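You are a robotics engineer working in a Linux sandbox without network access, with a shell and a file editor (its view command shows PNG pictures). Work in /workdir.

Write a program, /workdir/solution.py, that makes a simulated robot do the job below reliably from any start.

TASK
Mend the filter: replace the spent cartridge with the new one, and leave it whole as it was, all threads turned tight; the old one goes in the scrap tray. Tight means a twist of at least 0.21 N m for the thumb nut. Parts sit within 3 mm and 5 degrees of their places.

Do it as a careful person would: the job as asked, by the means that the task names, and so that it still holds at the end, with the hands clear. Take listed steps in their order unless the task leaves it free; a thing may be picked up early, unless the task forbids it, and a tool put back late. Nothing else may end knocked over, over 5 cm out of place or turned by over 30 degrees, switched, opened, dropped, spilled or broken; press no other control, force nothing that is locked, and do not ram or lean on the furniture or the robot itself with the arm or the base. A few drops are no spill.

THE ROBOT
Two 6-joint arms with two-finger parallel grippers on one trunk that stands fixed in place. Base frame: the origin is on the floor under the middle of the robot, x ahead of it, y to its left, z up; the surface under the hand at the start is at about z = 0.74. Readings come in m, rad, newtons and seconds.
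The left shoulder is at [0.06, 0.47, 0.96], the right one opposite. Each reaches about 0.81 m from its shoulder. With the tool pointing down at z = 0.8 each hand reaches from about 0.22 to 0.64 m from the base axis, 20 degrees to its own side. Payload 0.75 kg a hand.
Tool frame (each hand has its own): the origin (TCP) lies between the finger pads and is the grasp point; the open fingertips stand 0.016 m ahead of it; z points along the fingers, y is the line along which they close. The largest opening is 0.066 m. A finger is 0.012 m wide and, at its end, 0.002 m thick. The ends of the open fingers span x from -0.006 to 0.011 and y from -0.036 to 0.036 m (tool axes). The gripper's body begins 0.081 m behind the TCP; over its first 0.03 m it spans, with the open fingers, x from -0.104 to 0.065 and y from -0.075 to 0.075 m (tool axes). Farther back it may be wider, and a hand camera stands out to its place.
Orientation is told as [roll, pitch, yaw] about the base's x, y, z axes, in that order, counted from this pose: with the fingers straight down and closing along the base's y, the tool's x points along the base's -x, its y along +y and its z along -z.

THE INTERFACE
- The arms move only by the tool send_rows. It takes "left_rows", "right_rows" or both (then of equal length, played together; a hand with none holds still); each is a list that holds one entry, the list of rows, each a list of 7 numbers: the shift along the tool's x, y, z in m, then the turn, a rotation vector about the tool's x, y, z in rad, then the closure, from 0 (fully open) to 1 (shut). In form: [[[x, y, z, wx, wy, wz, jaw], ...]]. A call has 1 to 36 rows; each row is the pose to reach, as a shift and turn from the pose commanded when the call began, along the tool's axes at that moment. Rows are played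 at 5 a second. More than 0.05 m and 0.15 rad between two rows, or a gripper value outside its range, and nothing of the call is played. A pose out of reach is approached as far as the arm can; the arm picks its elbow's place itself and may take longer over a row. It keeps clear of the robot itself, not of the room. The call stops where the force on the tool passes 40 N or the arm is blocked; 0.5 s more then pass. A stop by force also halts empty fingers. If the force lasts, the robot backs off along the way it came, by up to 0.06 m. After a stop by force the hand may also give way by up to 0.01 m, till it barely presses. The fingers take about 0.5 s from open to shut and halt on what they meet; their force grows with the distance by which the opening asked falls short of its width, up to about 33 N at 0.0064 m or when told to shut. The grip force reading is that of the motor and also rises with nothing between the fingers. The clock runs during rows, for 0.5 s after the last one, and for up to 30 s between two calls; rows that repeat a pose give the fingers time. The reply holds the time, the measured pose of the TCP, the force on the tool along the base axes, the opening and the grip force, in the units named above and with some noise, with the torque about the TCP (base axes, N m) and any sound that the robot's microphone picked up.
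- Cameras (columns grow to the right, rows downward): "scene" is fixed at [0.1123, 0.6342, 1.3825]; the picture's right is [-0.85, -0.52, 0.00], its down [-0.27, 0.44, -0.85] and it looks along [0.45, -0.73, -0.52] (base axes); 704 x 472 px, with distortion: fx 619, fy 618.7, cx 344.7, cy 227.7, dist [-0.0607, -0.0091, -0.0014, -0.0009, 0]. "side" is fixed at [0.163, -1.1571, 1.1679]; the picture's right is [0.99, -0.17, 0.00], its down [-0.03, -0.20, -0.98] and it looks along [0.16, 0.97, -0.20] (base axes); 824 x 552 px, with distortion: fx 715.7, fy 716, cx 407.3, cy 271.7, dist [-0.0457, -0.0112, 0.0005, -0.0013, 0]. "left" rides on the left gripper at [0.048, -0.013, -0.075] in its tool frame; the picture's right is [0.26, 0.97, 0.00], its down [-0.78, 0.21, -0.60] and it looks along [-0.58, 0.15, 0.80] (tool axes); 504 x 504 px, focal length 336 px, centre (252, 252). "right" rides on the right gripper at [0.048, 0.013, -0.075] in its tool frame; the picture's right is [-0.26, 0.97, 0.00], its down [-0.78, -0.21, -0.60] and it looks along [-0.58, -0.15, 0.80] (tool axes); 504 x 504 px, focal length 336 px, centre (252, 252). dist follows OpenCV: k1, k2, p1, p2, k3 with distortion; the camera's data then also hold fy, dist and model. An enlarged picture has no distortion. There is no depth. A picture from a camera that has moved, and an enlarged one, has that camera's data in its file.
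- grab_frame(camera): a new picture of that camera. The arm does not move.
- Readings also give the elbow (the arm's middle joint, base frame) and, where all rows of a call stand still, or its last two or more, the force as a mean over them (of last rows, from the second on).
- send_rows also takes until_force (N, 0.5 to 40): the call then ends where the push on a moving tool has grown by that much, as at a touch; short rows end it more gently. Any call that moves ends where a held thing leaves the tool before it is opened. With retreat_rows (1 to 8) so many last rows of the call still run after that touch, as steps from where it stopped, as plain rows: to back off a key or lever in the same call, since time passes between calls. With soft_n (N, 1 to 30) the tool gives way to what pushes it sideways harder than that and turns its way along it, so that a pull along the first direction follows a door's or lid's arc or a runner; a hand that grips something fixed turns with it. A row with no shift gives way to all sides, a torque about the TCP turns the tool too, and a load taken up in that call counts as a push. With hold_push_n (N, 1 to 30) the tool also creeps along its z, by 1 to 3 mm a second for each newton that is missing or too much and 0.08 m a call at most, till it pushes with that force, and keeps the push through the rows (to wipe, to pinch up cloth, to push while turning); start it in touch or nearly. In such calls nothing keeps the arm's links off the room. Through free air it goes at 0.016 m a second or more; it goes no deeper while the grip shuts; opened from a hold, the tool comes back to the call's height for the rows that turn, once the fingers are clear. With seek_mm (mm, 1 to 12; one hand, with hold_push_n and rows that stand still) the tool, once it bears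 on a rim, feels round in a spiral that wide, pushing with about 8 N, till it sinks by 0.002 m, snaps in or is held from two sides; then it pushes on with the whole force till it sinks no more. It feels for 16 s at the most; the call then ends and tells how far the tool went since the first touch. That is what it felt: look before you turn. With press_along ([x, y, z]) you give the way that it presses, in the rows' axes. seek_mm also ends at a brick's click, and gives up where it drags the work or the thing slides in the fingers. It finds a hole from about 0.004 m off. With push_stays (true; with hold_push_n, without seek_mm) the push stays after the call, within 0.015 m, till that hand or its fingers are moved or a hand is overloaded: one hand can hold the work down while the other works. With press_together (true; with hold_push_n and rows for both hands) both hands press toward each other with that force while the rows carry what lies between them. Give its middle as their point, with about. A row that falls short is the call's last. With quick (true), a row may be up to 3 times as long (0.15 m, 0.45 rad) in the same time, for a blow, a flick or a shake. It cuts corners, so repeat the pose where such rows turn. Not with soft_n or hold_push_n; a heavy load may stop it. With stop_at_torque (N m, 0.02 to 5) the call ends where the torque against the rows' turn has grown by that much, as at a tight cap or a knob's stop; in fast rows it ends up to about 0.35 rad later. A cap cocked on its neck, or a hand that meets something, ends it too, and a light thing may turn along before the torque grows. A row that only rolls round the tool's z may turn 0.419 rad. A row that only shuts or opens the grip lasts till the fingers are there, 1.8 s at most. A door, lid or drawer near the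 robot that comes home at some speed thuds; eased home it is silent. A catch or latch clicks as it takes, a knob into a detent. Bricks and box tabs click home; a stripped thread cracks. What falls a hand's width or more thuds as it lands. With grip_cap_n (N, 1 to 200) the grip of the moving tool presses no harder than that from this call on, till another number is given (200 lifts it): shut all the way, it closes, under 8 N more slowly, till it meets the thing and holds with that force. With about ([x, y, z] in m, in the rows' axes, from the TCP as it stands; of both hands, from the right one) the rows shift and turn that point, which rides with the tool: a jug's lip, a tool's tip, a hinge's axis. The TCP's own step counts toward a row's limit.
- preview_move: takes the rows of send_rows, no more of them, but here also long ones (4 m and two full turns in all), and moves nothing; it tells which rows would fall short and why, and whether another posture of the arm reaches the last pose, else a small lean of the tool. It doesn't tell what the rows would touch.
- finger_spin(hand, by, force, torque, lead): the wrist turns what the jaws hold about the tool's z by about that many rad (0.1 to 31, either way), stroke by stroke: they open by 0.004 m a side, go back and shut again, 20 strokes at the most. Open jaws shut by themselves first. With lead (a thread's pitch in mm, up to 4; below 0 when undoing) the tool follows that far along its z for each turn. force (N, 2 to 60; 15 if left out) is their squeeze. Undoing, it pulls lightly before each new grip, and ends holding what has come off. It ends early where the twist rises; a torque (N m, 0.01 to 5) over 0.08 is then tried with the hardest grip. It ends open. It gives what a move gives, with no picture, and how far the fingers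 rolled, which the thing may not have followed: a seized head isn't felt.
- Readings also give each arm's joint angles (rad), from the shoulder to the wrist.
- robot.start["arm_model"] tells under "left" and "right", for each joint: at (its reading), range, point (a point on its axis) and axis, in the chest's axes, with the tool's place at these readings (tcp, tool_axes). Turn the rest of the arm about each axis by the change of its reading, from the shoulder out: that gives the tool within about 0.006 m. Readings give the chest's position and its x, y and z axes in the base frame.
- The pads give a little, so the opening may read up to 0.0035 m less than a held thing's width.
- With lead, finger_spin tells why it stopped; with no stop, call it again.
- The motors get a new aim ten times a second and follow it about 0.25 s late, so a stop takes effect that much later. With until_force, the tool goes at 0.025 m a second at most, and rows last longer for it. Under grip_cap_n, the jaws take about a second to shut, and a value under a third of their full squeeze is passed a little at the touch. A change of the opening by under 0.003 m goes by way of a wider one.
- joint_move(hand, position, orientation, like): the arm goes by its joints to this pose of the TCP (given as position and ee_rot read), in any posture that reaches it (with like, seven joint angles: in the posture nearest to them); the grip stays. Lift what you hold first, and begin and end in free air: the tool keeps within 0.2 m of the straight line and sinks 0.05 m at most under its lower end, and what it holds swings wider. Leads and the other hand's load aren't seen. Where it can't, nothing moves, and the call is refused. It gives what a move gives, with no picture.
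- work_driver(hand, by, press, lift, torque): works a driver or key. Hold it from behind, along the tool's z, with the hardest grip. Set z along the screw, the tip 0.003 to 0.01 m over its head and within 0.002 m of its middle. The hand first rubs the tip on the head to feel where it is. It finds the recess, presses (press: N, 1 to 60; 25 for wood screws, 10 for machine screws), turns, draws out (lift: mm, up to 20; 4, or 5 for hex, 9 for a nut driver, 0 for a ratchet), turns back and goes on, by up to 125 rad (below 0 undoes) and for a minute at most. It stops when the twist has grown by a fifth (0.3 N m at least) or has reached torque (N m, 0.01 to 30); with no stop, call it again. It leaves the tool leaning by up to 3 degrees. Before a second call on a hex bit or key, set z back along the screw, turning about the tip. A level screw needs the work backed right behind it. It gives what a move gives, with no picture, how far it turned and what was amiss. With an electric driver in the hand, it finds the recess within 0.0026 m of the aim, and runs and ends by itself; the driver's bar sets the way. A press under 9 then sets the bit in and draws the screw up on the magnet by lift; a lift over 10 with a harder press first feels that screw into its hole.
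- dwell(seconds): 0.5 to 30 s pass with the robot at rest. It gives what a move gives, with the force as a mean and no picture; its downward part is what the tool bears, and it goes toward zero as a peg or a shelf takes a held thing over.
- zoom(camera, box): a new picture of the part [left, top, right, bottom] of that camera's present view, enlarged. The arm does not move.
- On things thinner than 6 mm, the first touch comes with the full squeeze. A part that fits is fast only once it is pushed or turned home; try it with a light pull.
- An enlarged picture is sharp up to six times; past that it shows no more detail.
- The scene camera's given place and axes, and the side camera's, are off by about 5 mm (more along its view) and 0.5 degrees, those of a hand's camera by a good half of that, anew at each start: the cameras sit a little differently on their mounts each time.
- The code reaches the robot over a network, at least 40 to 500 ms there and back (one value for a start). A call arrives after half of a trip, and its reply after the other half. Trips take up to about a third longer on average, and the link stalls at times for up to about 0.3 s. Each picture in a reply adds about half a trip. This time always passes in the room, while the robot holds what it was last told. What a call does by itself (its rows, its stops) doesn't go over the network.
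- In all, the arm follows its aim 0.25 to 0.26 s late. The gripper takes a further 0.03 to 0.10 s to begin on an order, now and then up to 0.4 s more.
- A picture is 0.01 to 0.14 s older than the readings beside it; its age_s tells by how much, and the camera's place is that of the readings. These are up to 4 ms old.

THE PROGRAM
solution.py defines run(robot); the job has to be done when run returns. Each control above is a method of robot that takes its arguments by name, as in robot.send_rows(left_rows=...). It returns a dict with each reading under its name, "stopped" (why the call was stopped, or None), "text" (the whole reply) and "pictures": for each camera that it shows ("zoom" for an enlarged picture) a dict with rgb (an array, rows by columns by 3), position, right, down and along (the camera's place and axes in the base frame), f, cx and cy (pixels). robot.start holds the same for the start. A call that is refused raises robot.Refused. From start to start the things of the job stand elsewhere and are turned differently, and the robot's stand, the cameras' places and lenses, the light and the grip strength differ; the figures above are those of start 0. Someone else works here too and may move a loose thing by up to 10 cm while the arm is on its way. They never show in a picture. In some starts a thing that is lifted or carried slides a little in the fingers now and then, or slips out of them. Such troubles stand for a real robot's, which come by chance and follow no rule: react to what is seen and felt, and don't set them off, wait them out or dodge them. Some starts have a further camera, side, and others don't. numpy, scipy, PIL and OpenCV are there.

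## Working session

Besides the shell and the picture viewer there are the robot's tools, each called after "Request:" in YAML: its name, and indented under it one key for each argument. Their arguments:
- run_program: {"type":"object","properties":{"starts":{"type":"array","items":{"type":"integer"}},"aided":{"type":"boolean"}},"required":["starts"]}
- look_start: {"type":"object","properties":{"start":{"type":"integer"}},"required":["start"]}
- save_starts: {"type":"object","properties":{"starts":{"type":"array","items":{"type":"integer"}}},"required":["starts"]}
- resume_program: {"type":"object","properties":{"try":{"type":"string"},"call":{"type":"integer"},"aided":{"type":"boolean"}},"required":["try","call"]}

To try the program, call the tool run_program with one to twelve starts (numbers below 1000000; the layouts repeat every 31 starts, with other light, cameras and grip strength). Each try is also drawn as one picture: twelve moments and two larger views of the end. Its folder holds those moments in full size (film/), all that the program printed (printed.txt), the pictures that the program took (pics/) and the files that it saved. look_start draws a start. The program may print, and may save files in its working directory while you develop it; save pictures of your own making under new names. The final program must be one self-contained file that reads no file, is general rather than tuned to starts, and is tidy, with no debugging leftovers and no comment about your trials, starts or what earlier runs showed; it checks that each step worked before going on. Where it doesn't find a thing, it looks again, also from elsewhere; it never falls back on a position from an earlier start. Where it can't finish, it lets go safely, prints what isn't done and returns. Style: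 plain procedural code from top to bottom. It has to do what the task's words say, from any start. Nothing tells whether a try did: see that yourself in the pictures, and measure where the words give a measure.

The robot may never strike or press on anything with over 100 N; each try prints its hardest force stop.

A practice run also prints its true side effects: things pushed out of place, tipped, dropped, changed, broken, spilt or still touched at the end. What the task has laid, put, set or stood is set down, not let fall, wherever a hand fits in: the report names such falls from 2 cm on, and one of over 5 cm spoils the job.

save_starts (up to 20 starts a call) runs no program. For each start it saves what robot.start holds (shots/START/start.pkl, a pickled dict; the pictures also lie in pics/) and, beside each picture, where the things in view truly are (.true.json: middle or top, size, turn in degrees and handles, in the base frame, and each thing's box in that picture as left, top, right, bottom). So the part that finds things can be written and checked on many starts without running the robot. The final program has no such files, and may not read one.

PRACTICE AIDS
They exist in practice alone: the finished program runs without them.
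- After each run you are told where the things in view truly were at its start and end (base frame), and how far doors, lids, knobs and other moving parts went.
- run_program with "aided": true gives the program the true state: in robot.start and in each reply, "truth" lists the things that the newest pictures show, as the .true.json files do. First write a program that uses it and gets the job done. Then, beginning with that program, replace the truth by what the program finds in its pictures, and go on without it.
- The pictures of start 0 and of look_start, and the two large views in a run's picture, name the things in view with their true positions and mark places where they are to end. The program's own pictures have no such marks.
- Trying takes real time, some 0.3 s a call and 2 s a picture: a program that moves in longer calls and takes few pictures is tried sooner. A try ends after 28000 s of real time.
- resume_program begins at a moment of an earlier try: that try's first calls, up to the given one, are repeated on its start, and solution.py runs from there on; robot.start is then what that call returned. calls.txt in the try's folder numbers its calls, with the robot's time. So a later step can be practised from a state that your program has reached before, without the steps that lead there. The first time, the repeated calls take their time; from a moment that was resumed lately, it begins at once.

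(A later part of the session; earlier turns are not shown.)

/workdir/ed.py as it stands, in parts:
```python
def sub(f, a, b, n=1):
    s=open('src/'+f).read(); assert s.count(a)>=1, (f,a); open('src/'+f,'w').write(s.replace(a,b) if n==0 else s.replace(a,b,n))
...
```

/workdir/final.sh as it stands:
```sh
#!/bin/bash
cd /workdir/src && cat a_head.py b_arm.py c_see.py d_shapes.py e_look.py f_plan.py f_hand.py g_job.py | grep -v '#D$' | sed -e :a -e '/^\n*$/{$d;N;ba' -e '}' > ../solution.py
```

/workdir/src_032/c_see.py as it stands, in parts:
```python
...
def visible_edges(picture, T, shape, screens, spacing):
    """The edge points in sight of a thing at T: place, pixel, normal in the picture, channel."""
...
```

```bash
cd /workdir && sed -n 860,1290p solution.py
```

```text
    return True


def find_filter(S):
    for camera, picture in sorted(S['robot'].start['pictures'].items()):
        if camera not in HANDS and spot_filter(S, prepare(picture, S['gains'][camera])):
            return
    for hand in HANDS:
        for angle in (0.6, 1.0, 0.2):
            travel(S, hand, outlook(S[hand], angle))
            if spot_filter(S, photo(S, hand)):
                return
        park(S, hand)
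    raise Unfinished('the filter was not found')


def measure(S, picture, name, expected, doubt):
    """The pose of a part that is within about doubt of where it is expected, and its match."""
    height, standing = SHAPES[name]['height'], lean(expected) < 0.01
    if standing:
        spread = pivoted([doubt, doubt, 0.003], [0.015, 0.015], 0.0)
    else:
        spread = pivoted([0.8 * doubt, doubt, doubt], [min(1.8 * doubt / height, 0.2)] * 2, height / 2)
    T, match, count = fit(picture, expected, shape_seen(picture, name, expected), spread, covers(S, name), tries=2)
    if standing:
        likely, T = abs(T[2, 3] - expected[2, 3]) < 0.012 and lean(T) < 0.1, pose(T[:3, 3])
    else:
        likely = lowest(name, T) > TABLE - 0.055 * np.linalg.norm((picture['pose'] - T)[:3, 3])
    return (T, match) if likely and match > (0.32 if name == 'nut' else 0.36) and count > 40 else (None, 0.0)


def measure_tray(S, picture, place):
    """The pose of the tray that stands near a place, and its match."""
    spread = np.diag([0.008, 0.008, 0.002, 0.01, 0.01, 0.15])
    fits = [fit(picture, pose(place, turn(UP * yaw)), SHAPES['tray'], spread, covers(S), tries=1)
            for yaw in np.arange(8) * np.pi / 8]
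    T, match, count = max(fits, key=lambda result: result[1] * result[2])
    return upright(T), match * min(count / 120, 1)


def nut_posture(S, picture, place, angles=(0.0, 0.72, np.pi / 2, np.pi)):
    """The pose of the nut that rests on a place, leant by about one of the angles, and its match."""
    finds = []
    for angle in angles:
        free = np.sin(angle) > 0.01
        spread = pivoted([0.004] * 3, [0.25 if free else 0.02, 0.1 if free else 0.02], SHAPES['nut']['height'] / 2)
        for yaw in np.arange(8 if free else 1) * np.pi / 4:
            T, match, count = fit(picture, resting('nut', place, angle, yaw), all_round('nut'), spread,
                                  covers(S, 'nut'), tries=2)
            if match > 0.38:
                merit = (match - 0.3) * count - 1500 * abs(lowest('nut', T) - place[2])
                finds.append((merit, T if angle else pose(T[:3, 3]), match))
    return max(finds, key=lambda found: found[0], default=(0, None, 0.0))[1:]


def identify(S, picture, name, place):
    """The pose of a thing whose colours show at a place on the table, and the match of its outline."""
    if name == 'tray':
        return measure_tray(S, picture, place)
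    if name == 'nut':
        return pose(place), nut_posture(S, picture, place)[1]
    return measure(S, picture, name, pose(place), 0.006)


def open_ground(S, margin):
    """The cells in reach on which a thing may rest.

    They lie at the filter, in the tray, or by no more than a margin off the ground that has been seen bare.
    """
    labels = cv2.connectedComponents(S['bare'].astype(np.uint8))[1]
    table = labels == np.bincount(labels[S['bare']], minlength=1).argmax()
    allowed = depth_in(~table) - depth_in(table) < margin
    for other in {'base', 'tray'} & set(S['at']):
        allowed |= distances(S['at'][other][:3, 3]) < 0.11
    span = np.minimum(*(distances(S[hand]['points'][1]) for hand in HANDS))
    return allowed & (distances(S['at']['base'][:3, 3]) > 0.045) & (span < 0.68)


def in_sight(S, picture, name):
    """The cells over which the middle of a standing thing would not be hidden by another."""
    points = GRID.reshape(-1, 3) + UP * SHAPES[name]['height'] / 2
    behind = [hidden(apply(inverse(T), points), apply(inverse(T), picture['pose'][:3, 3]), solids)
              for T, solids in covers(S, name)]
    return ~np.any(behind, 0).reshape(GRID.shape[:2])


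def spot_thing(S, pictures, name):
    """Takes the place of a thing that stands on the table from the picture that shows it best."""
    shape, finds = SHAPES[name], []
    least_score, least_match = {'tray': (0.75, 0.3), 'nut': (0.8, 0.42)}.get(name, (0.5, 0.47))
    # Other small black things are about, so the nut is sought only where the table was bare and is so no more.
    ground = open_ground(S, -0.012) & ~S['clear'] if name == 'nut' else open_ground(S, shape['radius'] + 0.012)
    for picture in pictures:
        allowed = ground & (in_sight(S, picture, name) | (name == 'tray'))
        for place, score in candidates(picture, shape['patches'], allowed, 4, max(shape['radius'], 0.035)):
            if score > least_score:
                T, match = identify(S, picture, name, place)
                finds += [(match * score, T)] * int(match > least_match)
    if finds:
        S['at'][name] = at_height(max(finds, key=lambda found: found[0])[1], TABLE)
    return bool(finds)


def can_lie(S, name, T, ground):
    """Whether a long part at T has its middle over the ground and stays out of the filter's body."""
    core = apply(inverse(S['at']['base']) @ T, column(0, SHAPES[name]['height']))
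    radius, _, top = np.array(SHAPES['base']['solids'][0]) + SHAPES[name]['radius'] - 0.012
    return (ground[distances(middle(name, T)) < GRID_STEP].any()
            and not np.any((np.hypot(core[:, 0], core[:, 1]) < radius) & (core[:, 2] < top)))


def spot_fallen(S, pictures, name):
    """Takes the pose of a long part that lies on its side from the picture that shows it best."""
    ground, finds = open_ground(S, 0.0), []
    for picture in pictures if 'colours' in SHAPES[name] else ():
        guesses = [(score, resting(name, place, np.pi / 2, yaw)) for yaw in np.arange(16) * np.pi / 8
                   for place, score in candidates(picture, lying_patches(name, yaw), ground, 2)]
        for score, guess in sorted(guesses, key=lambda guess: -guess[0])[:8]:
            T, match = measure(S, picture, name, guess, 0.008)
            if match * score > 0.35 and can_lie(S, name, T, ground):
                sunk, ray = max(TABLE - lowest(name, T), 0), picture['pose'][:3, 3] - middle(name, T)
                finds.append((match * score - 4 * sunk, shifted(T, ray * sunk / ray[2])))
    if finds:
        S['at'][name] = max(finds, key=lambda found: found[0])[1]
    return bool(finds)


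def table_shares(S, picture):
    """How much each cell looks like bare table; glare counts as such only in front of the white leaflet."""
    maps = colour_maps(picture)
    return np.where(GRID[..., 0] < S['at']['base'][0, 3] + BEHIND,
                    on_grid(picture, maps['table'], 0, -1.0), on_grid(picture, maps['green'], 0, -1.0))


def survey(S, hand, angles=(1.0, 0.6, 0.2)):
    """Looks over a hand's side of the table and returns the pictures.

    It notes where the table is clear now, and where it has ever been seen bare.
    """
    pictures = []
    for angle in angles:
        travel(S, hand, outlook(S[hand], angle))
        pictures.append(mask_load(S, hand, photo(S, hand)))
    shares = np.max([table_shares(S, picture) for picture in pictures], 0)
    S['clear'] = np.where(shares < 0, S['clear'], shares > 0.5)
    S['bare'] = S['bare'] | S['clear']
    return pictures


def find(S, hand, name):
    """Finds a thing on the table anew, with this hand's camera or else with the other's too."""
    for angles in ((1.0, 0.6, 0.2), (0.0, 0.4, 0.8, 1.2)):
        pictures = survey(S, hand, angles)
        if spot_thing(S, pictures, name):
            return
        park(S, hand)
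        more = survey(S, OTHER[hand], angles)
        park(S, OTHER[hand])
        if spot_thing(S, more, name) or spot_fallen(S, pictures + more, name):
            return
    raise Unfinished('the %s was not found' % NAMES[name])


def park(S, hand):
    travel(S, hand, outlook(S[hand], 0.5))


def ground_is(picture, place, colour, radius):
    """Whether all that a picture shows of the ground round a place has the colour."""
    shares = on_grid(picture, colour_maps(picture)[colour], 0, -1.0)
    shares = shares[(distances(place) < radius) & (shares >= 0)]
    return np.sum(shares < 0.5) <= 3 + 0.1 * len(shares)


# ---------------------------------------------------------------- choosing grips and places
#
# A grip's tilt is the angle between the fingers and the part's axis. Its roll is the angle
# by which the hand is turned about the vertical from the direction of its arm.

PAD_AHEAD = 0.007       # from the TCP to the middle of the pads
CARRY = 0.170           # height of a carried part's foot over the table
MOST_ROLL = 2.85
NO_ROOM = 6             # hindrance from which on a hand would run into something
TRUNK_FRONT = 0.15      # a hand near the table has to stay ahead of this


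def gape(name):
    """How far the fingers are opened to take a part."""
    return min(OPENING, 2 * SHAPES[name]['radius'] + 0.02)


def hand_points(opening):
    """Points on the outside of the open hand and in the way of its closing fingers, in the tool's frame."""
    x, y, z = np.linspace(-0.104, 0.068, 14), np.linspace(-0.075, 0.075, 13), np.linspace(-0.19, -0.078, 8)
    body = [np.stack(np.meshgrid(*face), -1).reshape(-1, 3) for face in ((x, y, z[-1:]), (x[[0, -1]], y, z))]
    tip = np.array([[-0.004, 0.033, 0.008], [0.009, 0.04, 0.008]])
    root = np.array([[-0.026, 0.075, -0.05], [0.024, 0.062, -0.05]])
    finger = np.vstack([tip + share * (root - tip) for share in np.linspace(0, 1, 7)])
    finger = np.vstack([finger, [0.002, 0.02, 0.008], [0.002, 0.027, 0.008]]) - [0, (OPENING - opening) / 2, 0]
    return np.vstack([*body, finger, finger * [1, -1, 1]])


HAND_POINTS = {name: hand_points(gape(name)) for name in SEAT}


def reliefs(S, *ignored):
    """How high things reach over each cell, but for the ignored parts: exactly, and widened in two steps."""
    # What stands on ground that never was bare is taken to be low, but behind the filter to rise steeply.
    depth = GRID[..., 0]
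    front = np.maximum.accumulate(np.where(S['bare'], depth, S['at']['base'][0, 3] + BEHIND))
    heights = np.where(S['bare'], 0, np.clip(2.5 * (depth - front), 0.028, 0.26))
    heights[depth < TRUNK_FRONT] = 0.21
    for other in ('tray', 'base'):
        for *reach, height in SHAPES[other]['slabs']:
            heights[(np.abs(apply(inverse(S['at'][other]), GRID)[..., :2]) < reach).all(2)] = height
    for other in set(S['at']) - set(ignored):
        T = S['at'][other]
        for radius, low, high in SHAPES[other]['solids']:
            for point in apply(T, column(low, high)):
                top = point[2] + radius * np.sin(lean(T)) - TABLE
                heights = np.maximum(heights, top * (distances(point) < max(radius, 0.008)))
    return [TABLE + cv2.dilate(heights, np.ones((size, size), np.uint8)) for size in (1, 3, 5)]


def hindrance(arm, name, T, heights):
    """How badly the hand, opened for a part, fits in at a pose and reaches there; 0 means with ease."""
    points = apply(T, HAND_POINTS[name])
    cells = np.clip(np.rint((points - GRID[0, 0])[:, :2] / GRID_STEP).astype(int), 0, np.array(GRID.shape[:2]) - 1)
    inside = [0.008 + np.max(level[cells[:, 0], cells[:, 1]] - points[:, 2]) for level in heights]
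    wrist = stretch(arm, T)
    return (np.clip(inside, 0, [0.05, 0.02, 0.02]) @ [200, 50, 20] + 100 * max(wrist - REACH, 0.16 - wrist, 0)
            + 10 * max(STRAIGHT + 0.1 - wrist_bend(arm, T), 0))


def grasp_pose(arm, name, T, tilt, roll=0.0):
    """The tool's pose round a part at T. A part that is not on end decides the roll itself."""
    pad = apply(T, UP * SHAPES[name]['pad'])
    pad[2] = max(pad[2], TABLE + 0.012)
    if np.sin(lean(T)) > 0.15:
        roll += np.angle(complex(*T[:2, 2]) * np.exp(-1j * (heading(arm, pad) + roll)))
    facing = turn(UP * (heading(arm, pad) + np.clip(roll, -MOST_ROLL, MOST_ROLL)))
    slant = np.clip(tilt - lean(T), *SHAPES[name]['tilts'])
    return pose(pad, facing @ turn([0, -slant, 0]) @ DOWN) @ pose([0, 0, -PAD_AHEAD])


def approach(arm, name, T, tilt, roll=0.0, away=0.0):
    """The grasp pose as far as the arm reaches it, drawn back and up by away."""
    tool = grasp_pose(arm, name, T, tilt, roll)
    return shifted(within_reach(arm, tool, apply(tool, UP * PAD_AHEAD)) @ pose([0, 0, -away]), UP * away)


def grip_tilt(arm):
    return (np.arctan2(arm['grip'][2, 0], -arm['grip'][2, 2]) + 1) % (2 * np.pi) - 1


def release_lean(name, tilt):
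    """How a part in a grip is set down: upright or nearly if the hand can lean so far, else on its side."""
    excess = tilt - SHAPES[name]['tilts'][1]
    return max(excess, 0.0 if excess < 0.25 else np.pi / 2)


def holding(arm, place):
    """The tool's pose that has the held part rest on a place, as far as the arm reaches."""
    T = resting(arm['holds'], place, arm['lean']) @ inverse(arm['grip'])
    for _ in range(2):
        yaw = heading(arm, T[:3, 3]) + arm['roll'] - np.arctan2(-T[0, 1], T[1, 1])
        T = pose(place, turn(UP * yaw)) @ pose(-place) @ T
    return within_reach(arm, T, place)


def own_hand(S, name):
    """The hand that is nearer to where a part belongs."""
    place = S['at']['tray' if name == 'spent' else 'base'][:3, 3]
    return min(HANDS, key=lambda hand: gap(S[hand]['points'][1], place))


def working_tilt(S, hand, name):
    """The tilt that a hand needs to carry a part over the rod, or a loose spent cartridge over the tray."""
    place = S['at']['tray' if name == 'spent' and name not in S['mounted'] else 'base'][:3, 3]
    top = place + UP * (CARRY + SHAPES[name]['pad'] + PAD_AHEAD)
    return 0.0 if name == 'nut' else max(least_tilt(S[hand], top), 0.15)


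def suits(S, hand, name, tilt):
    """Whether a part in such a grip can go straight to where it belongs."""
    if name in ('nut', 'spent'):
        return hand == own_hand(S, name) and (name == 'spent' or abs(tilt) < 0.12)
    return -0.12 < tilt - working_tilt(S, hand, name) < 0.35


def best_grip(S, name, *ignored):
    """The cheapest way to take a loose part: its cost, the hand, the part's pose, the tilt and the roll."""
    postures = [S['at'][name]]
    if name in ('new', 'spent') and lean(postures[0]) > 0.5:
        postures.append(postures[0] @ pose(UP * SHAPES[name]['height'], turn([np.pi, 0, 0])))
    heights, choices = reliefs(S, name, *ignored), []
    for hand, T in product(HANDS, postures):
        arm, wanted, slants = S[hand], working_tilt(S, hand, name), np.arange(*SHAPES[name]['tilts'], 0.15)
        if np.sin(lean(T)) > 0.15:
            rolls = [np.angle(complex(*T[:2, 2]) * np.exp(-1j * heading(arm, T[:3, 3])))]
        else:
            slants, rolls = [wanted, *slants], np.linspace(-MOST_ROLL, MOST_ROLL, 19)
        for tilt in lean(T) + np.array(slants):
            release = release_lean(name, tilt)
            cost = (wanted + abs(tilt - release - wanted) + 0.1 * gap(arm['points'][1], T[:3, 3])
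                    + 1.5 * (not suits(S, hand, name, tilt)) + 1.5 * release * (name != 'spent'))
            for roll in rolls:
                trouble = hindrance(arm, name, grasp_pose(arm, name, T, tilt, roll), heights)
                total = cost + 0.25 * abs(roll) + trouble + 100 * (trouble > NO_ROOM)
                choices.append((total, hand, T, tilt, roll))
    return min(choices, key=lambda choice: choice[0])


def choose_grip(S, name):
    """The hand, tilt and roll with which a part is held, or else is best taken."""
    for hand in HANDS:
        if S[hand]['holds'] == name:
            return hand, grip_tilt(S[hand]), 0.0
    if name in S['mounted']:
        return own_hand(S, name), working_tilt(S, own_hand(S, name), name), 0.0
    cost, hand, S['at'][name], tilt, roll = best_grip(S, name)
    if cost > 100:
        raise Unfinished('no hand can get at the %s' % NAMES[name])
    return hand, tilt, roll


def side_step(S, name):
    """How far beside a lying part the hand comes down, so that a finger parts it from what it lies against."""
    T = S['at'][name]
    across, pad = np.cross(UP, T[:3, 2]), apply(T, UP * SHAPES[name]['pad'])
    near = GRID[(reliefs(S, name)[0] > TABLE + 0.015) & (distances(pad) < 0.05)]
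    side = np.sign(np.sum((pad - near) @ across)) * (name != 'nut' and lean(T) > 1)
    return side * across * (OPENING / 2 - SHAPES[name]['radius'] + 0.002)


def free_spot(S, hand):
    """A bare place for the held part, not behind the filter, with room to set it down and to take it again.

    It also sets the roll with which the hand goes there.
    """
    arm, foot = S[hand], S['at']['base'][:3, 3]
    name, lying = arm['holds'], arm['lean'] > 1
    taker = own_hand(S, name) if name in ('nut', 'spent') else hand
    heights = reliefs(S, name)
    clear = (S['clear'] & (heights[0] == TABLE)).astype(np.uint8)
    room = depth_in(cv2.morphologyEx(clear, cv2.MORPH_CLOSE, np.ones((3, 3), np.uint8)))
    span, depth = distances(arm['points'][1]), GRID[..., 0]
    margins = [room - 0.05 - 0.2 * lying * SHAPES[name]['height'], span - 0.28, 3 * (0.57 - span),
               foot[0] + 0.015 - depth]
    margins += [distances(middle(other, T)) - (0.07 if 'nut' in (name, other) else 0.12)
                for other, T in S['at'].items() if other != name and other not in S['mounted']]
    score = (np.minimum(np.min(margins, 0), 0.015) + 0.05 * (depth - distances(foot)))[::2, ::2].ravel()
    places, best = GRID[::2, ::2].reshape(-1, 3), (-0.11, None, 0.0)
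    order = [k for k in np.argsort(-score) if room[::2, ::2].flat[k] >= 0.03]
    for roll, k in product((0.0, 0.8, -0.8, 1.6, -1.6), order):
        if score[k] - 0.02 * abs(roll) > best[0]:
            T = resting(name, places[k], np.pi / 2 * lying, heading(arm, places[k]) + roll)
            again = grasp_pose(S[taker], name, T, 0.0 if lying else working_tilt(S, taker, name))
            trouble = hindrance(arm, name, holding(dict(arm, roll=roll), places[k]), heights)
            merit = score[k] - 0.02 * abs(roll) - 0.015 * (trouble + hindrance(S[taker], name, again, heights) / 2)
            if trouble < NO_ROOM and merit > best[0]:
                best = (merit, k, roll)
    if best[1] is None:
        raise Unfinished('there is no free place on the table')
    arm['roll'] = best[2]
    return places[best[1]]


# ---------------------------------------------------------------- handling

# For each part the heights of its foot at which it has to slip over something on its way down.
LEDGES = {'new': (ROD_TIP, 0.040), 'bell': (0.124, 0.054, 0.038), 'nut': (ROD_TIP,)}


def has_hold(arm, name):
    return arm['squeeze'] > 4 and -0.006 < arm['width'] - 2 * SHAPES[name]['radius'] < 0.001


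def take_hold(S, hand, name, T):
    """Notes that the shut fingers hold the part at T, which they have centred and squared between them."""
    arm, tool = S[hand], true_pose(S[hand])
    across, pad = tool[:3, 1], apply(T, UP * SHAPES[name]['pad'])
    axes = nearest_rotation([np.cross(across, T[:3, 2]), across, np.cross(np.cross(across, T[:3, 2]), across)])
    foot = pad - across * (across @ (pad - tool[:3, 3])) - axes[:, 2] * SHAPES[name]['pad']
    S['at'][name] = pose(foot, axes)
    arm['grip'], arm['holds'] = inverse(tool) @ S['at'][name], name
    arm['lean'], arm['roll'] = release_lean(name, grip_tilt(arm)), 0.0
    S['mounted'].pop(name, None)


def check_grip(S, hand):
    """Makes sure that the part is still held, and measures how it now sits in the fingers."""
    arm = S[hand]
    name = arm['holds']
    if not has_hold(arm, name):
        raise Mishap('the %s has left the fingers' % NAMES[name])
    picture, held, best = photo(S, hand), S['at'][name], 0.36
    spread = pivoted([0.002, 0.0007, 0.003], [0.015, 0.04], SHAPES[name]['pad'])
    for slide, widen in ((0, 1), (0, 3), (0.09, 2.5), (0.18, 2.5), (-0.09, 2.5)):
        guess = held @ pose(-UP * slide * SHAPES[name]['height'])
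        T, match, _ = fit(picture, guess, shape_seen(picture, name, guess), spread * widen, tries=2)
        merit = match - 0.04 * (widen > 1)
        if merit > best:
            arm['grip'], S['at'][name], best = inverse(true_pose(arm)) @ T, T, merit
    return picture


def come_near(S, hand, name, tilt, roll):
    """Takes the open hand by way of a view of the filter to a close view of a part."""
    arm, T = S[hand], S['at'][name]
    sight(S, hand, max(tilt, 0.0))
    if abs(roll) > 1.0:
        travel(S, hand, tool_pose(arm, np.r_[T[:2, 3], SAFE_HEIGHT + 0.04], 0.0))
    travel(S, hand, approach(arm, name, T, tilt, roll, 0.03))


def close_in(S, hand, name, tilt, roll):
    """Brings the open fingers from a close view round a part, looking at each stage."""
    arm, step = S[hand], side_step(S, name)
    set_jaw(S, hand, gape(name))
    for doubt, away in [(0.008, 0.03), (0.004, 0.0)] + [(0.002, 0.0)] * (not step.any()):
        picture = photo(S, hand)
        seen, _ = measure(S, picture, name, S['at'][name], doubt)
        if seen is None:
            S['lost'] = name
            raise Mishap('the %s is not where it was' % NAMES[name])
        S['at'][name] = seen
        settle(S, hand, approach(arm, name, shifted(seen, step), tilt, roll, away), 0.002 + 0.04 * away, 2)


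def shut_on(S, hand, name):
```

```bash
cd /workdir && sed -n 1290,1716p solution.py
```

```text
def shut_on(S, hand, name):
    """Shuts the fingers as far as a firm hold of the part needs."""
    set_jaw(S, hand, SHAPES[name]['shut'])
    if not has_hold(S[hand], name):
        S['lost'] = name
        raise Mishap('the fingers missed the %s' % NAMES[name])


def lift(S, hand):
    """Lifts the held part straight up to the height at which it is carried, and unrolls the wrist."""
    arm = S[hand]
    T, pad = S['at'][arm['holds']], SHAPES[arm['holds']]['pad']
    rise = UP * (TABLE + CARRY + pad - apply(T, UP * pad)[2])
    move(S, hand, within_reach(arm, shifted(true_pose(arm), rise), T[:3, 3] + rise), pace=0.015)
    if abs(arm['aim'][5]) > 1.0:
        roll_to(S, hand, 0.0)
    check_grip(S, hand)


def pick(S, hand, name, tilt, roll):
    """Takes a part from the table, or off the rod."""
    if name == 'nut' and name in S['mounted']:
        unscrew(S, hand)
    else:
        come_near(S, hand, name, tilt, roll)
        close_in(S, hand, name, tilt, roll)
        shut_on(S, hand, name)
        take_hold(S, hand, name, S['at'][name])
    lift(S, hand)


def carry(S, hand, place):
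    """Carries the lifted part to above a place. Returns the picture taken there."""
    move(S, hand, holding(S[hand], np.r_[place[:2], TABLE + CARRY]), pace=0.02)
    return check_grip(S, hand)


def let_go(S, hand):
    """Opens the fingers and draws them off the part. Returns where its foot then is."""
    arm = S[hand]
    name, standing = arm['holds'], arm['lean'] < 1
    arm['holds'], S['lost'] = None, name
    set_jaw(S, hand, gape(name))
    move(S, hand, shifted(true_pose(arm) @ pose([0, 0, -0.025]), UP * 0.03), pace=0.015)
    set_jaw(S, hand, OPENING)
    picture = photo(S, hand)
    expected = pose(S['at'][name][:3, 3]) if standing else S['at'][name]
    seen, _ = measure(S, picture, name, expected, 0.004 if standing else 0.008)
    if seen is None:
        raise Mishap('the %s is not as it was put' % NAMES[name])
    S['lost'], S['at'][name] = None, seen
    return seen[:3, 3]


def set_down(S, hand, place, colour):
    """Sets the held part on a place, if the ground there still has its colour."""
    arm = S[hand]
    name = arm['holds']
    if not ground_is(mask_load(S, hand, carry(S, hand, place)), place, colour, 0.04):
        raise Mishap('the place for the %s has changed' % NAMES[name])
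    move(S, hand, holding(arm, place + UP * 0.028), pace=0.02)
    check_grip(S, hand)
    move(S, hand, holding(arm, place - UP * 0.002), pace=0.006)
    if lowest(name, S['at'][name]) - place[2] > 0.012:
        raise Mishap('the %s has come down on something' % NAMES[name])
    let_go(S, hand)


def lower_past(S, hand, ledge):
    """Lowers the held part along the rod from just over a ledge to well below it.

    Where it comes down on the ledge instead, it is lifted and tried a little to the side.
    """
    arm, axis = S[hand], S['at']['base'][:3, 3]
    name = arm['holds']
    for aside in [np.zeros(3)] * 2 + list(ring(0.0018, 0.0, 5)) + list(ring(0.0034, 0.0, 8)):
        move(S, hand, holding(arm, axis + aside + UP * (ledge + 0.007)), pace=0.012)
        check_grip(S, hand)
        settle(S, hand, holding(arm, axis + aside + UP * (ledge + 0.007)))
        move(S, hand, holding(arm, axis + aside + UP * (ledge - 0.012)), pace=0.004)
        if S['at'][name][2, 3] - TABLE < ledge - 0.005:
            return
    raise Mishap('the %s does not go on' % NAMES[name])


def put_on(S, hand):
    """Takes the held part down the rod as far as it goes."""
    carry(S, hand, S['at']['base'][:3, 3])
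    for ledge in LEDGES[S[hand]['holds']]:
        lower_past(S, hand, ledge)


def mount(S, name, height):
    S['mounted'][name] = height
    S['at'][name] = shifted(S['at']['base'], UP * height)


def seat(S, hand):
    """Presses the held part home, lets go and makes sure that it sits at its height."""
    arm, axis = S[hand], S['at']['base'][:3, 3]
    name = arm['holds']
    move(S, hand, holding(arm, axis + UP * (SEAT[name] - 0.008)), pace=0.004)
    move(S, hand, holding(arm, axis + UP * SEAT[name]), pace=0.004)
    foot = let_go(S, hand)
    if foot[2] - TABLE - SEAT[name] > 0.005:
        S['lost'] = name
        raise Mishap('the %s is not home' % NAMES[name])
    mount(S, name, SEAT[name])


# ---------------------------------------------------------------- the thumb nut

STROKE = 2.75           # the wrist rolls from this angle on one side to the same on the other
THREAD_TOP = 0.1415     # height of the nut's foot where it leaves the thread
RISE = 0.00125 * STROKE / np.pi     # of the nut in one stroke
TIGHT = 0.21


def turning_pose(S, hand, height):
    """The tool's pose round the nut with its foot at a height, the wrist's axis along the rod."""
    return approach(S[hand], 'nut', shifted(S['at']['base'], UP * (height + 0.002)), 0.0)


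def reach_for_nut(S, hand):
    """Sets the open fingers round the nut on the rod."""
    travel(S, hand, turning_pose(S, hand, SEAT['nut'] + 0.035))
    for height in (SEAT['nut'] + 0.035, SEAT['nut'] + 0.003):
        settle(S, hand, turning_pose(S, hand, height), 0.002)
        locate_hand(S, hand, photo(S, hand))


def regrip(S, hand, angle):
    """Opens, rolls the wrist to an angle, centres the fingers on the nut and shuts."""
    set_jaw(S, hand, 0.046)
    roll_to(S, hand, angle)
    goal = turning_pose(S, hand, np.clip(S['nut height'], SEAT['nut'], THREAD_TOP))
    settle(S, hand, goal @ nudge(between(goal, true_pose(S[hand])) * [0, 0, 0, 0, 0, 1]), 0.0017)
    shut_on(S, hand, 'nut')


def comes_off(S, hand):
    """Pulls lightly at the nut. If it follows, it is lifted clear of the rod."""
    arm = S[hand]
    start = true_pose(arm)
    move(S, hand, shifted(start, UP * 0.015), pace=0.004)
    rise = true_pose(arm)[2, 3] - start[2, 3]
    if rise < 0.003:
        move(S, hand, start, pace=0.004)
        return False
    take_hold(S, hand, 'nut', shifted(S['at']['base'], UP * (THREAD_TOP + rise)))
    move(S, hand, shifted(start, UP * 0.028), pace=0.006)
    return True


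def unscrew(S, hand):
    """Undoes the nut and lifts it off the rod."""
    reach_for_nut(S, hand)
    shut_on(S, hand, 'nut')
    for _ in range(14):
        if S['nut height'] >= THREAD_TOP and comes_off(S, hand):
            return
        regrip(S, hand, STROKE)
        stopped = roll_to(S, hand, -STROKE)
        S['nut height'] += RISE
        if stopped:
            raise Mishap(stopped)
    raise Unfinished('the thumb nut does not come off')


def twist(arm):
    """The torque with which the wrist turns clockwise."""
    return -arm['wrench'][3:] @ arm['read'][:3, 2]


def tighten(S, hand, friction):
    """Turns the nut on in small steps. Returns the greatest twist felt, less the wrist's friction."""
    arm, greatest = S[hand], 0.0
    if arm['spin'] * arm['aim'][5] > 1.2:
        regrip(S, hand, 0.0)
    for _ in range(32):
        send(S, hand, [[0, 0, 0, 0, 0, 0.045, arm['jaw']]] * 3)
        greatest = max(greatest, twist(arm) - friction)
        if greatest > TIGHT + 0.13:
            break
    return greatest


def screw(S, hand):
    """Runs the nut in the fingers down the thread and tightens it. Returns the twist that it then stands."""
    arm, running = S[hand], []
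    for _ in range(14):
        stopped = roll_to(S, hand, STROKE, 0.2, stop_at_torque=0.12)
        S['nut height'] = max(S['nut height'] - RISE, SEAT['nut'])
        if not has_hold(arm, 'nut'):
            raise Mishap('the thumb nut has left the fingers')
        if stopped or twist(arm) > 0.17:
            reached = tighten(S, hand, np.clip(np.median(running or [0.05]), 0.03, 0.1))
            if reached > TIGHT + 0.04:
                return reached
        else:
            running.append(twist(arm))
        regrip(S, hand, -STROKE)
        move(S, hand, shifted(true_pose(arm), -UP * 0.002), pace=0.004)
    raise Mishap('the thumb nut does not turn tight')


# ---------------------------------------------------------------- the job

def take_turn(S, hand):
    """Gets the other hand out of the way."""
    if S['working'] == OTHER[hand]:
        park(S, OTHER[hand])
    S['working'] = hand


def look_round(S):
    """Finds the filter, corrects both arms' errors by it, and finds the tray and the new cartridge."""
    for hand in HANDS:
        swing(S, hand, backward(S[hand], outlook(S[hand], 0.5), S[hand]['q']))
        calibrate_mount(S, hand)
    find_filter(S)
    first, pictures = own_hand(S, 'nut'), []
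    for hand in (OTHER[first], first):
        take_turn(S, hand)
        sight(S, hand, 0.05, FIRST_DOUBT)
        calibrate_mount(S, hand)
        locate_hand(S, hand, photo(S, hand))
        pictures += survey(S, hand)
    for name in ('tray', 'new'):
        if not spot_thing(S, pictures, name):
            find(S, first, name)


def put_aside(S, name):
    """Takes a part from where it is and sets it on a free place of the table."""
    hand, tilt, roll = choose_grip(S, name)
    take_turn(S, hand)
    pictures = survey(S, hand)
    if name != 'new' and 'new' not in S['mounted']:
        spot_thing(S, pictures, 'new')
    if not S[hand]['holds']:
        if name not in S['mounted']:
            S['clear'] |= S['bare'] & (distances(middle(name, S['at'][name])) < 0.08)
        pick(S, hand, name, tilt, roll)
    set_down(S, hand, free_spot(S, hand), 'table')
    if name == 'nut' and S[hand]['lean'] > 0:
        examine_nut(S)


def fetch(S, name):
    """Gets a part into a grip that suits its task, if need be by setting it down between. Returns the hand."""
    for _ in range(6):
        hand, tilt, roll = choose_grip(S, name)
        take_turn(S, hand)
        if not suits(S, hand, name, tilt):
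            put_aside(S, name)
        elif not S[hand]['holds']:
            pick(S, hand, name, tilt, roll)
        else:
            return hand
    raise Unfinished('the %s cannot be gripped the right way' % NAMES[name])


def make_room(S, name):
    """Sets aside any other part that is in a hand, or that keeps the hands from this one."""
    held = {S[hand]['holds'] for hand in HANDS}
    loose = set(SEAT) - set(S['mounted']) - held
    for other in sorted(held - {name, None}):
        put_aside(S, other)
    for other in sorted(loose - {name, 'spent'}):
        if name in loose and best_grip(S, name)[0] > max(6, best_grip(S, name, other)[0] + 3):
            put_aside(S, other)


def in_tray(S, name):
    """Whether a part rests with both its ends over the tray."""
    ends = apply(inverse(S['at']['tray']) @ S['at'][name], column(0, SHAPES[name]['height']))
    return (np.abs(ends[:, :2]) < SHAPES['tray']['slabs'][0][:2]).all() and ends[:, 2].min() < 0.04


def scrap(S, name):
    """Sets a part in the middle of the tray; one that has to lie is laid along it."""
    hand = own_hand(S, name)
    take_turn(S, hand)
    for _ in range(3):
        find(S, hand, 'tray')
        if not S[hand]['holds'] and in_tray(S, name):
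            return
        arm, tray = S[fetch(S, name)], S['at']['tray']
        if arm['lean'] > 1:
            arm['roll'] = np.arctan(np.tan(yaw_of(tray) - heading(arm, tray[:3, 3])))
        set_down(S, hand, tray[:3, 3] + UP * 0.004, 'ruddy')
    raise Unfinished('the %s does not stay in the tray' % NAMES[name])


def fit_part(S, name):
    hand = fetch(S, name)
    put_on(S, hand)
    seat(S, hand)


def fit_nut(S, name):
    hand, base = own_hand(S, name), S['at']['base']
    if name in S['mounted']:
        take_turn(S, hand)
        reach_for_nut(S, hand)
        shut_on(S, hand, name)
    else:
        put_on(S, fetch(S, name))
        S['nut height'] = THREAD_TOP
    S[hand]['holds'], S['lost'] = None, name
    reached = screw(S, hand)
    take_hold(S, hand, name, shifted(base, UP * SEAT[name]))
    foot = let_go(S, hand)
    mount(S, name, SEAT[name])
    if foot[2] - TABLE - SEAT[name] > 0.005:
        S['nut height'] = THREAD_TOP
        unscrew(S, hand)
        raise Mishap('the thumb nut jammed above the bell')
    print('The thumb nut was tightened with %.2f N m.' % reached)


def examine_nut(S):
    """Looks from close by which way up the nut rests on the table."""
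    hand, tilt, roll = choose_grip(S, 'nut')
    take_turn(S, hand)
    come_near(S, hand, 'nut', tilt, roll)
    picture = photo(S, hand)
    T, _ = nut_posture(S, picture, np.r_[middle('nut', S['at']['nut'])[:2], TABLE])
    if T is None:
        S['lost'] = 'nut'
        raise Mishap('the thumb nut is not where it was')
    S['at']['nut'] = T


def look_on_filter(S, hand, name):
    """Tells whether a lost part sits on the filter, and notes it there."""
    axis = S['at']['base'][:3, 3]
    S['mounted'].pop(name, None)
    sight(S, hand, 0.15)
    picture = photo(S, hand)
    if name == 'nut':
        top = UP * (SEAT[name] + 0.004)
        places = candidates(picture, [(colour, points + top) for colour, points in SHAPES[name]['patches']],
                            distances(axis) < 0.035, 1)
        finds = [nut_posture(S, picture, place + top, (0.0, 0.35, 0.65, np.pi / 2, np.pi))
                 for place, score in places if score > 0.8]
    else:
        heights = [SEAT[name] + 0.003] + [z for z in LEDGES.get(name, ()) if z < 0.1]
        finds = [measure(S, picture, name, pose(axis + UP * z), 0.003) for z in heights]
    seen, _ = max(finds, key=lambda found: found[1], default=(None, 0.0))
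    if seen is None or name != 'nut' and gap(seen[:3, 3], axis) > 0.012:
        return False
    S['at'][name] = seen
    if lean(seen) < 0.15 and gap(seen[:3, 3], axis) < 0.012:
        mount(S, name, max(seen[2, 3] - TABLE, SEAT[name]))
    return True


def recover(S):
    """After a mishap: gets the working hand into free air and looks for a part that is lost."""
    hand = S['working']
    arm = S[hand]
    if arm['holds'] and has_hold(arm, arm['holds']):
        lift(S, hand)
        if arm['astray']:
            travel(S, hand, shifted(true_pose(arm), UP * 0.03))
        return
    S['lost'], arm['holds'] = arm['holds'] or S['lost'], None
    set_jaw(S, hand, OPENING)
    if S['lost'] and not look_on_filter(S, hand, S['lost']):
        find(S, hand, S['lost'])
        if S['lost'] == 'nut':
            examine_nut(S)
    S['lost'] = None


def attempt(S, step, *names):
    """Carries out a step, and after a mishap takes it up again from the state that it finds."""
    for tries in range(8):
        try:
            if tries:
                recover(S)
            for name in names:
                make_room(S, name)
            return step(S, *names)
        except (Mishap, S['robot'].Refused) as mishap:
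            print('Trying again:', mishap)
    raise Unfinished('it kept going wrong')


def clear_hands(S):
    """Stands a part that is still held on the table, and draws both hands back."""
    for hand in sorted(HANDS, key=lambda h: h != S['working']):
        try:
            if S[hand]['holds']:
                attempt(S, put_aside, S[hand]['holds'])
            set_jaw(S, hand, OPENING)
            park(S, hand)
        except (Mishap, Unfinished, S['robot'].Refused) as trouble:
            print('The %s hand could not be cleared: %s.' % (hand, trouble))


STEPS = [('find the things', look_round), ('take the thumb nut off', put_aside, 'nut'),
         ('take the bell off', put_aside, 'bell'), ('put the spent cartridge in the scrap tray', scrap, 'spent'),
         ('fit the new cartridge', fit_part, 'new'), ('put the bell on', fit_part, 'bell'),
         ('screw the thumb nut tight', fit_nut, 'nut')]


def run(robot):
    S = {'robot': robot,
         'left': make_arm(robot.start, 'left'),
         'right': make_arm(robot.start, 'right'),
         'gains': {camera: colour_gains(picture) for camera, picture in robot.start['pictures'].items()},
         'at': {},                          # the pose of each thing found
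         'mounted': {name: SEAT[name] for name in ('spent', 'bell', 'nut')},    # heights on the filter
         'nut height': SEAT['nut'],         # on its thread, reckoned from the turns
         'clear': False, 'bare': False,     # cells of the table that are free now, and that ever were
         'working': 'left', 'lost': None}
    note(S, robot.start)
    for number, (_, *step) in enumerate(STEPS):
        try:
            attempt(S, *step)
        except Unfinished as trouble:
            print('Stopped: %s. Not done: %s.' % (trouble, ', '.join(words for words, *_ in STEPS[number:])))
            break
    clear_hands(S)
```

```bash
cd /workdir && grep -n -B6 -A4 "best = results" src/*.py
```

```text
src/c_see.py-215-    for _ in range(tries):
src/c_see.py-216-        rough = search(picture, prior, shape, screens, spread, rng)
src/c_see.py-217-        rough = search(picture, rough, shape, screens, 0.3 * spread, rng)
src/c_see.py-218-        results.append(refine(picture, rough, shape, screens, prior, spread))
src/c_see.py-219-    merit = [match * count - 0.5 * between(prior, T) @ stiffness @ between(prior, T)
src/c_see.py-220-             for T, match, count in results]
src/c_see.py:221:    best = results[int(np.argmax(merit))]
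src/c_see.py-222-    picture.setdefault('marks', []).append(visible_edges(picture, best[0], shape, screens, shape['spacing'] * 1.5)[1])  #D
src/c_see.py-223-    return best
src/c_see.py-224-
src/c_see.py-225-
```

```bash
cd /workdir && python3 - <<'E'
from ed import *
sub('c_see.py',"""    best = results[int(np.argmax(merit))]
    picture.setdefault('marks', []).append(visible_edges(picture, best[0], shape, screens, shape['spacing'] * 1.5)[1])  #D
    return best
""","""    picture.setdefault('marks', []).append(visible_edges(picture, results[int(np.argmax(merit))][0], shape, screens, shape['spacing'] * 1.5)[1])  #D
    return results[int(np.argmax(merit))]
""")
E
export OPENBLAS_NUM_THREADS=1; ./mk.sh && timeout 500 python3 mock.py 3 | tail -5; ./final.sh && python3 lint.py | grep -v "{'name'}"; python3 -c "import solution"; cp solution.py final_032.py; md5sum solution.py
```

```text
The thumb nut was tightened with 0.35 N m.
end t 452 {'base': [0.0, 0.0, 0.0], 'new': [-0.0, 0.0, 30.0], 'tray': [-10.0, -215.0, 0.0], 'spent': [-10.0, -215.0, 2.0], 'bell': [-0.0, 0.0, 30.0], 'nut': [0.0, 0.0, 134.0]}
long []
991635d466db537f9bfb2ac59996e769  solution.py
```

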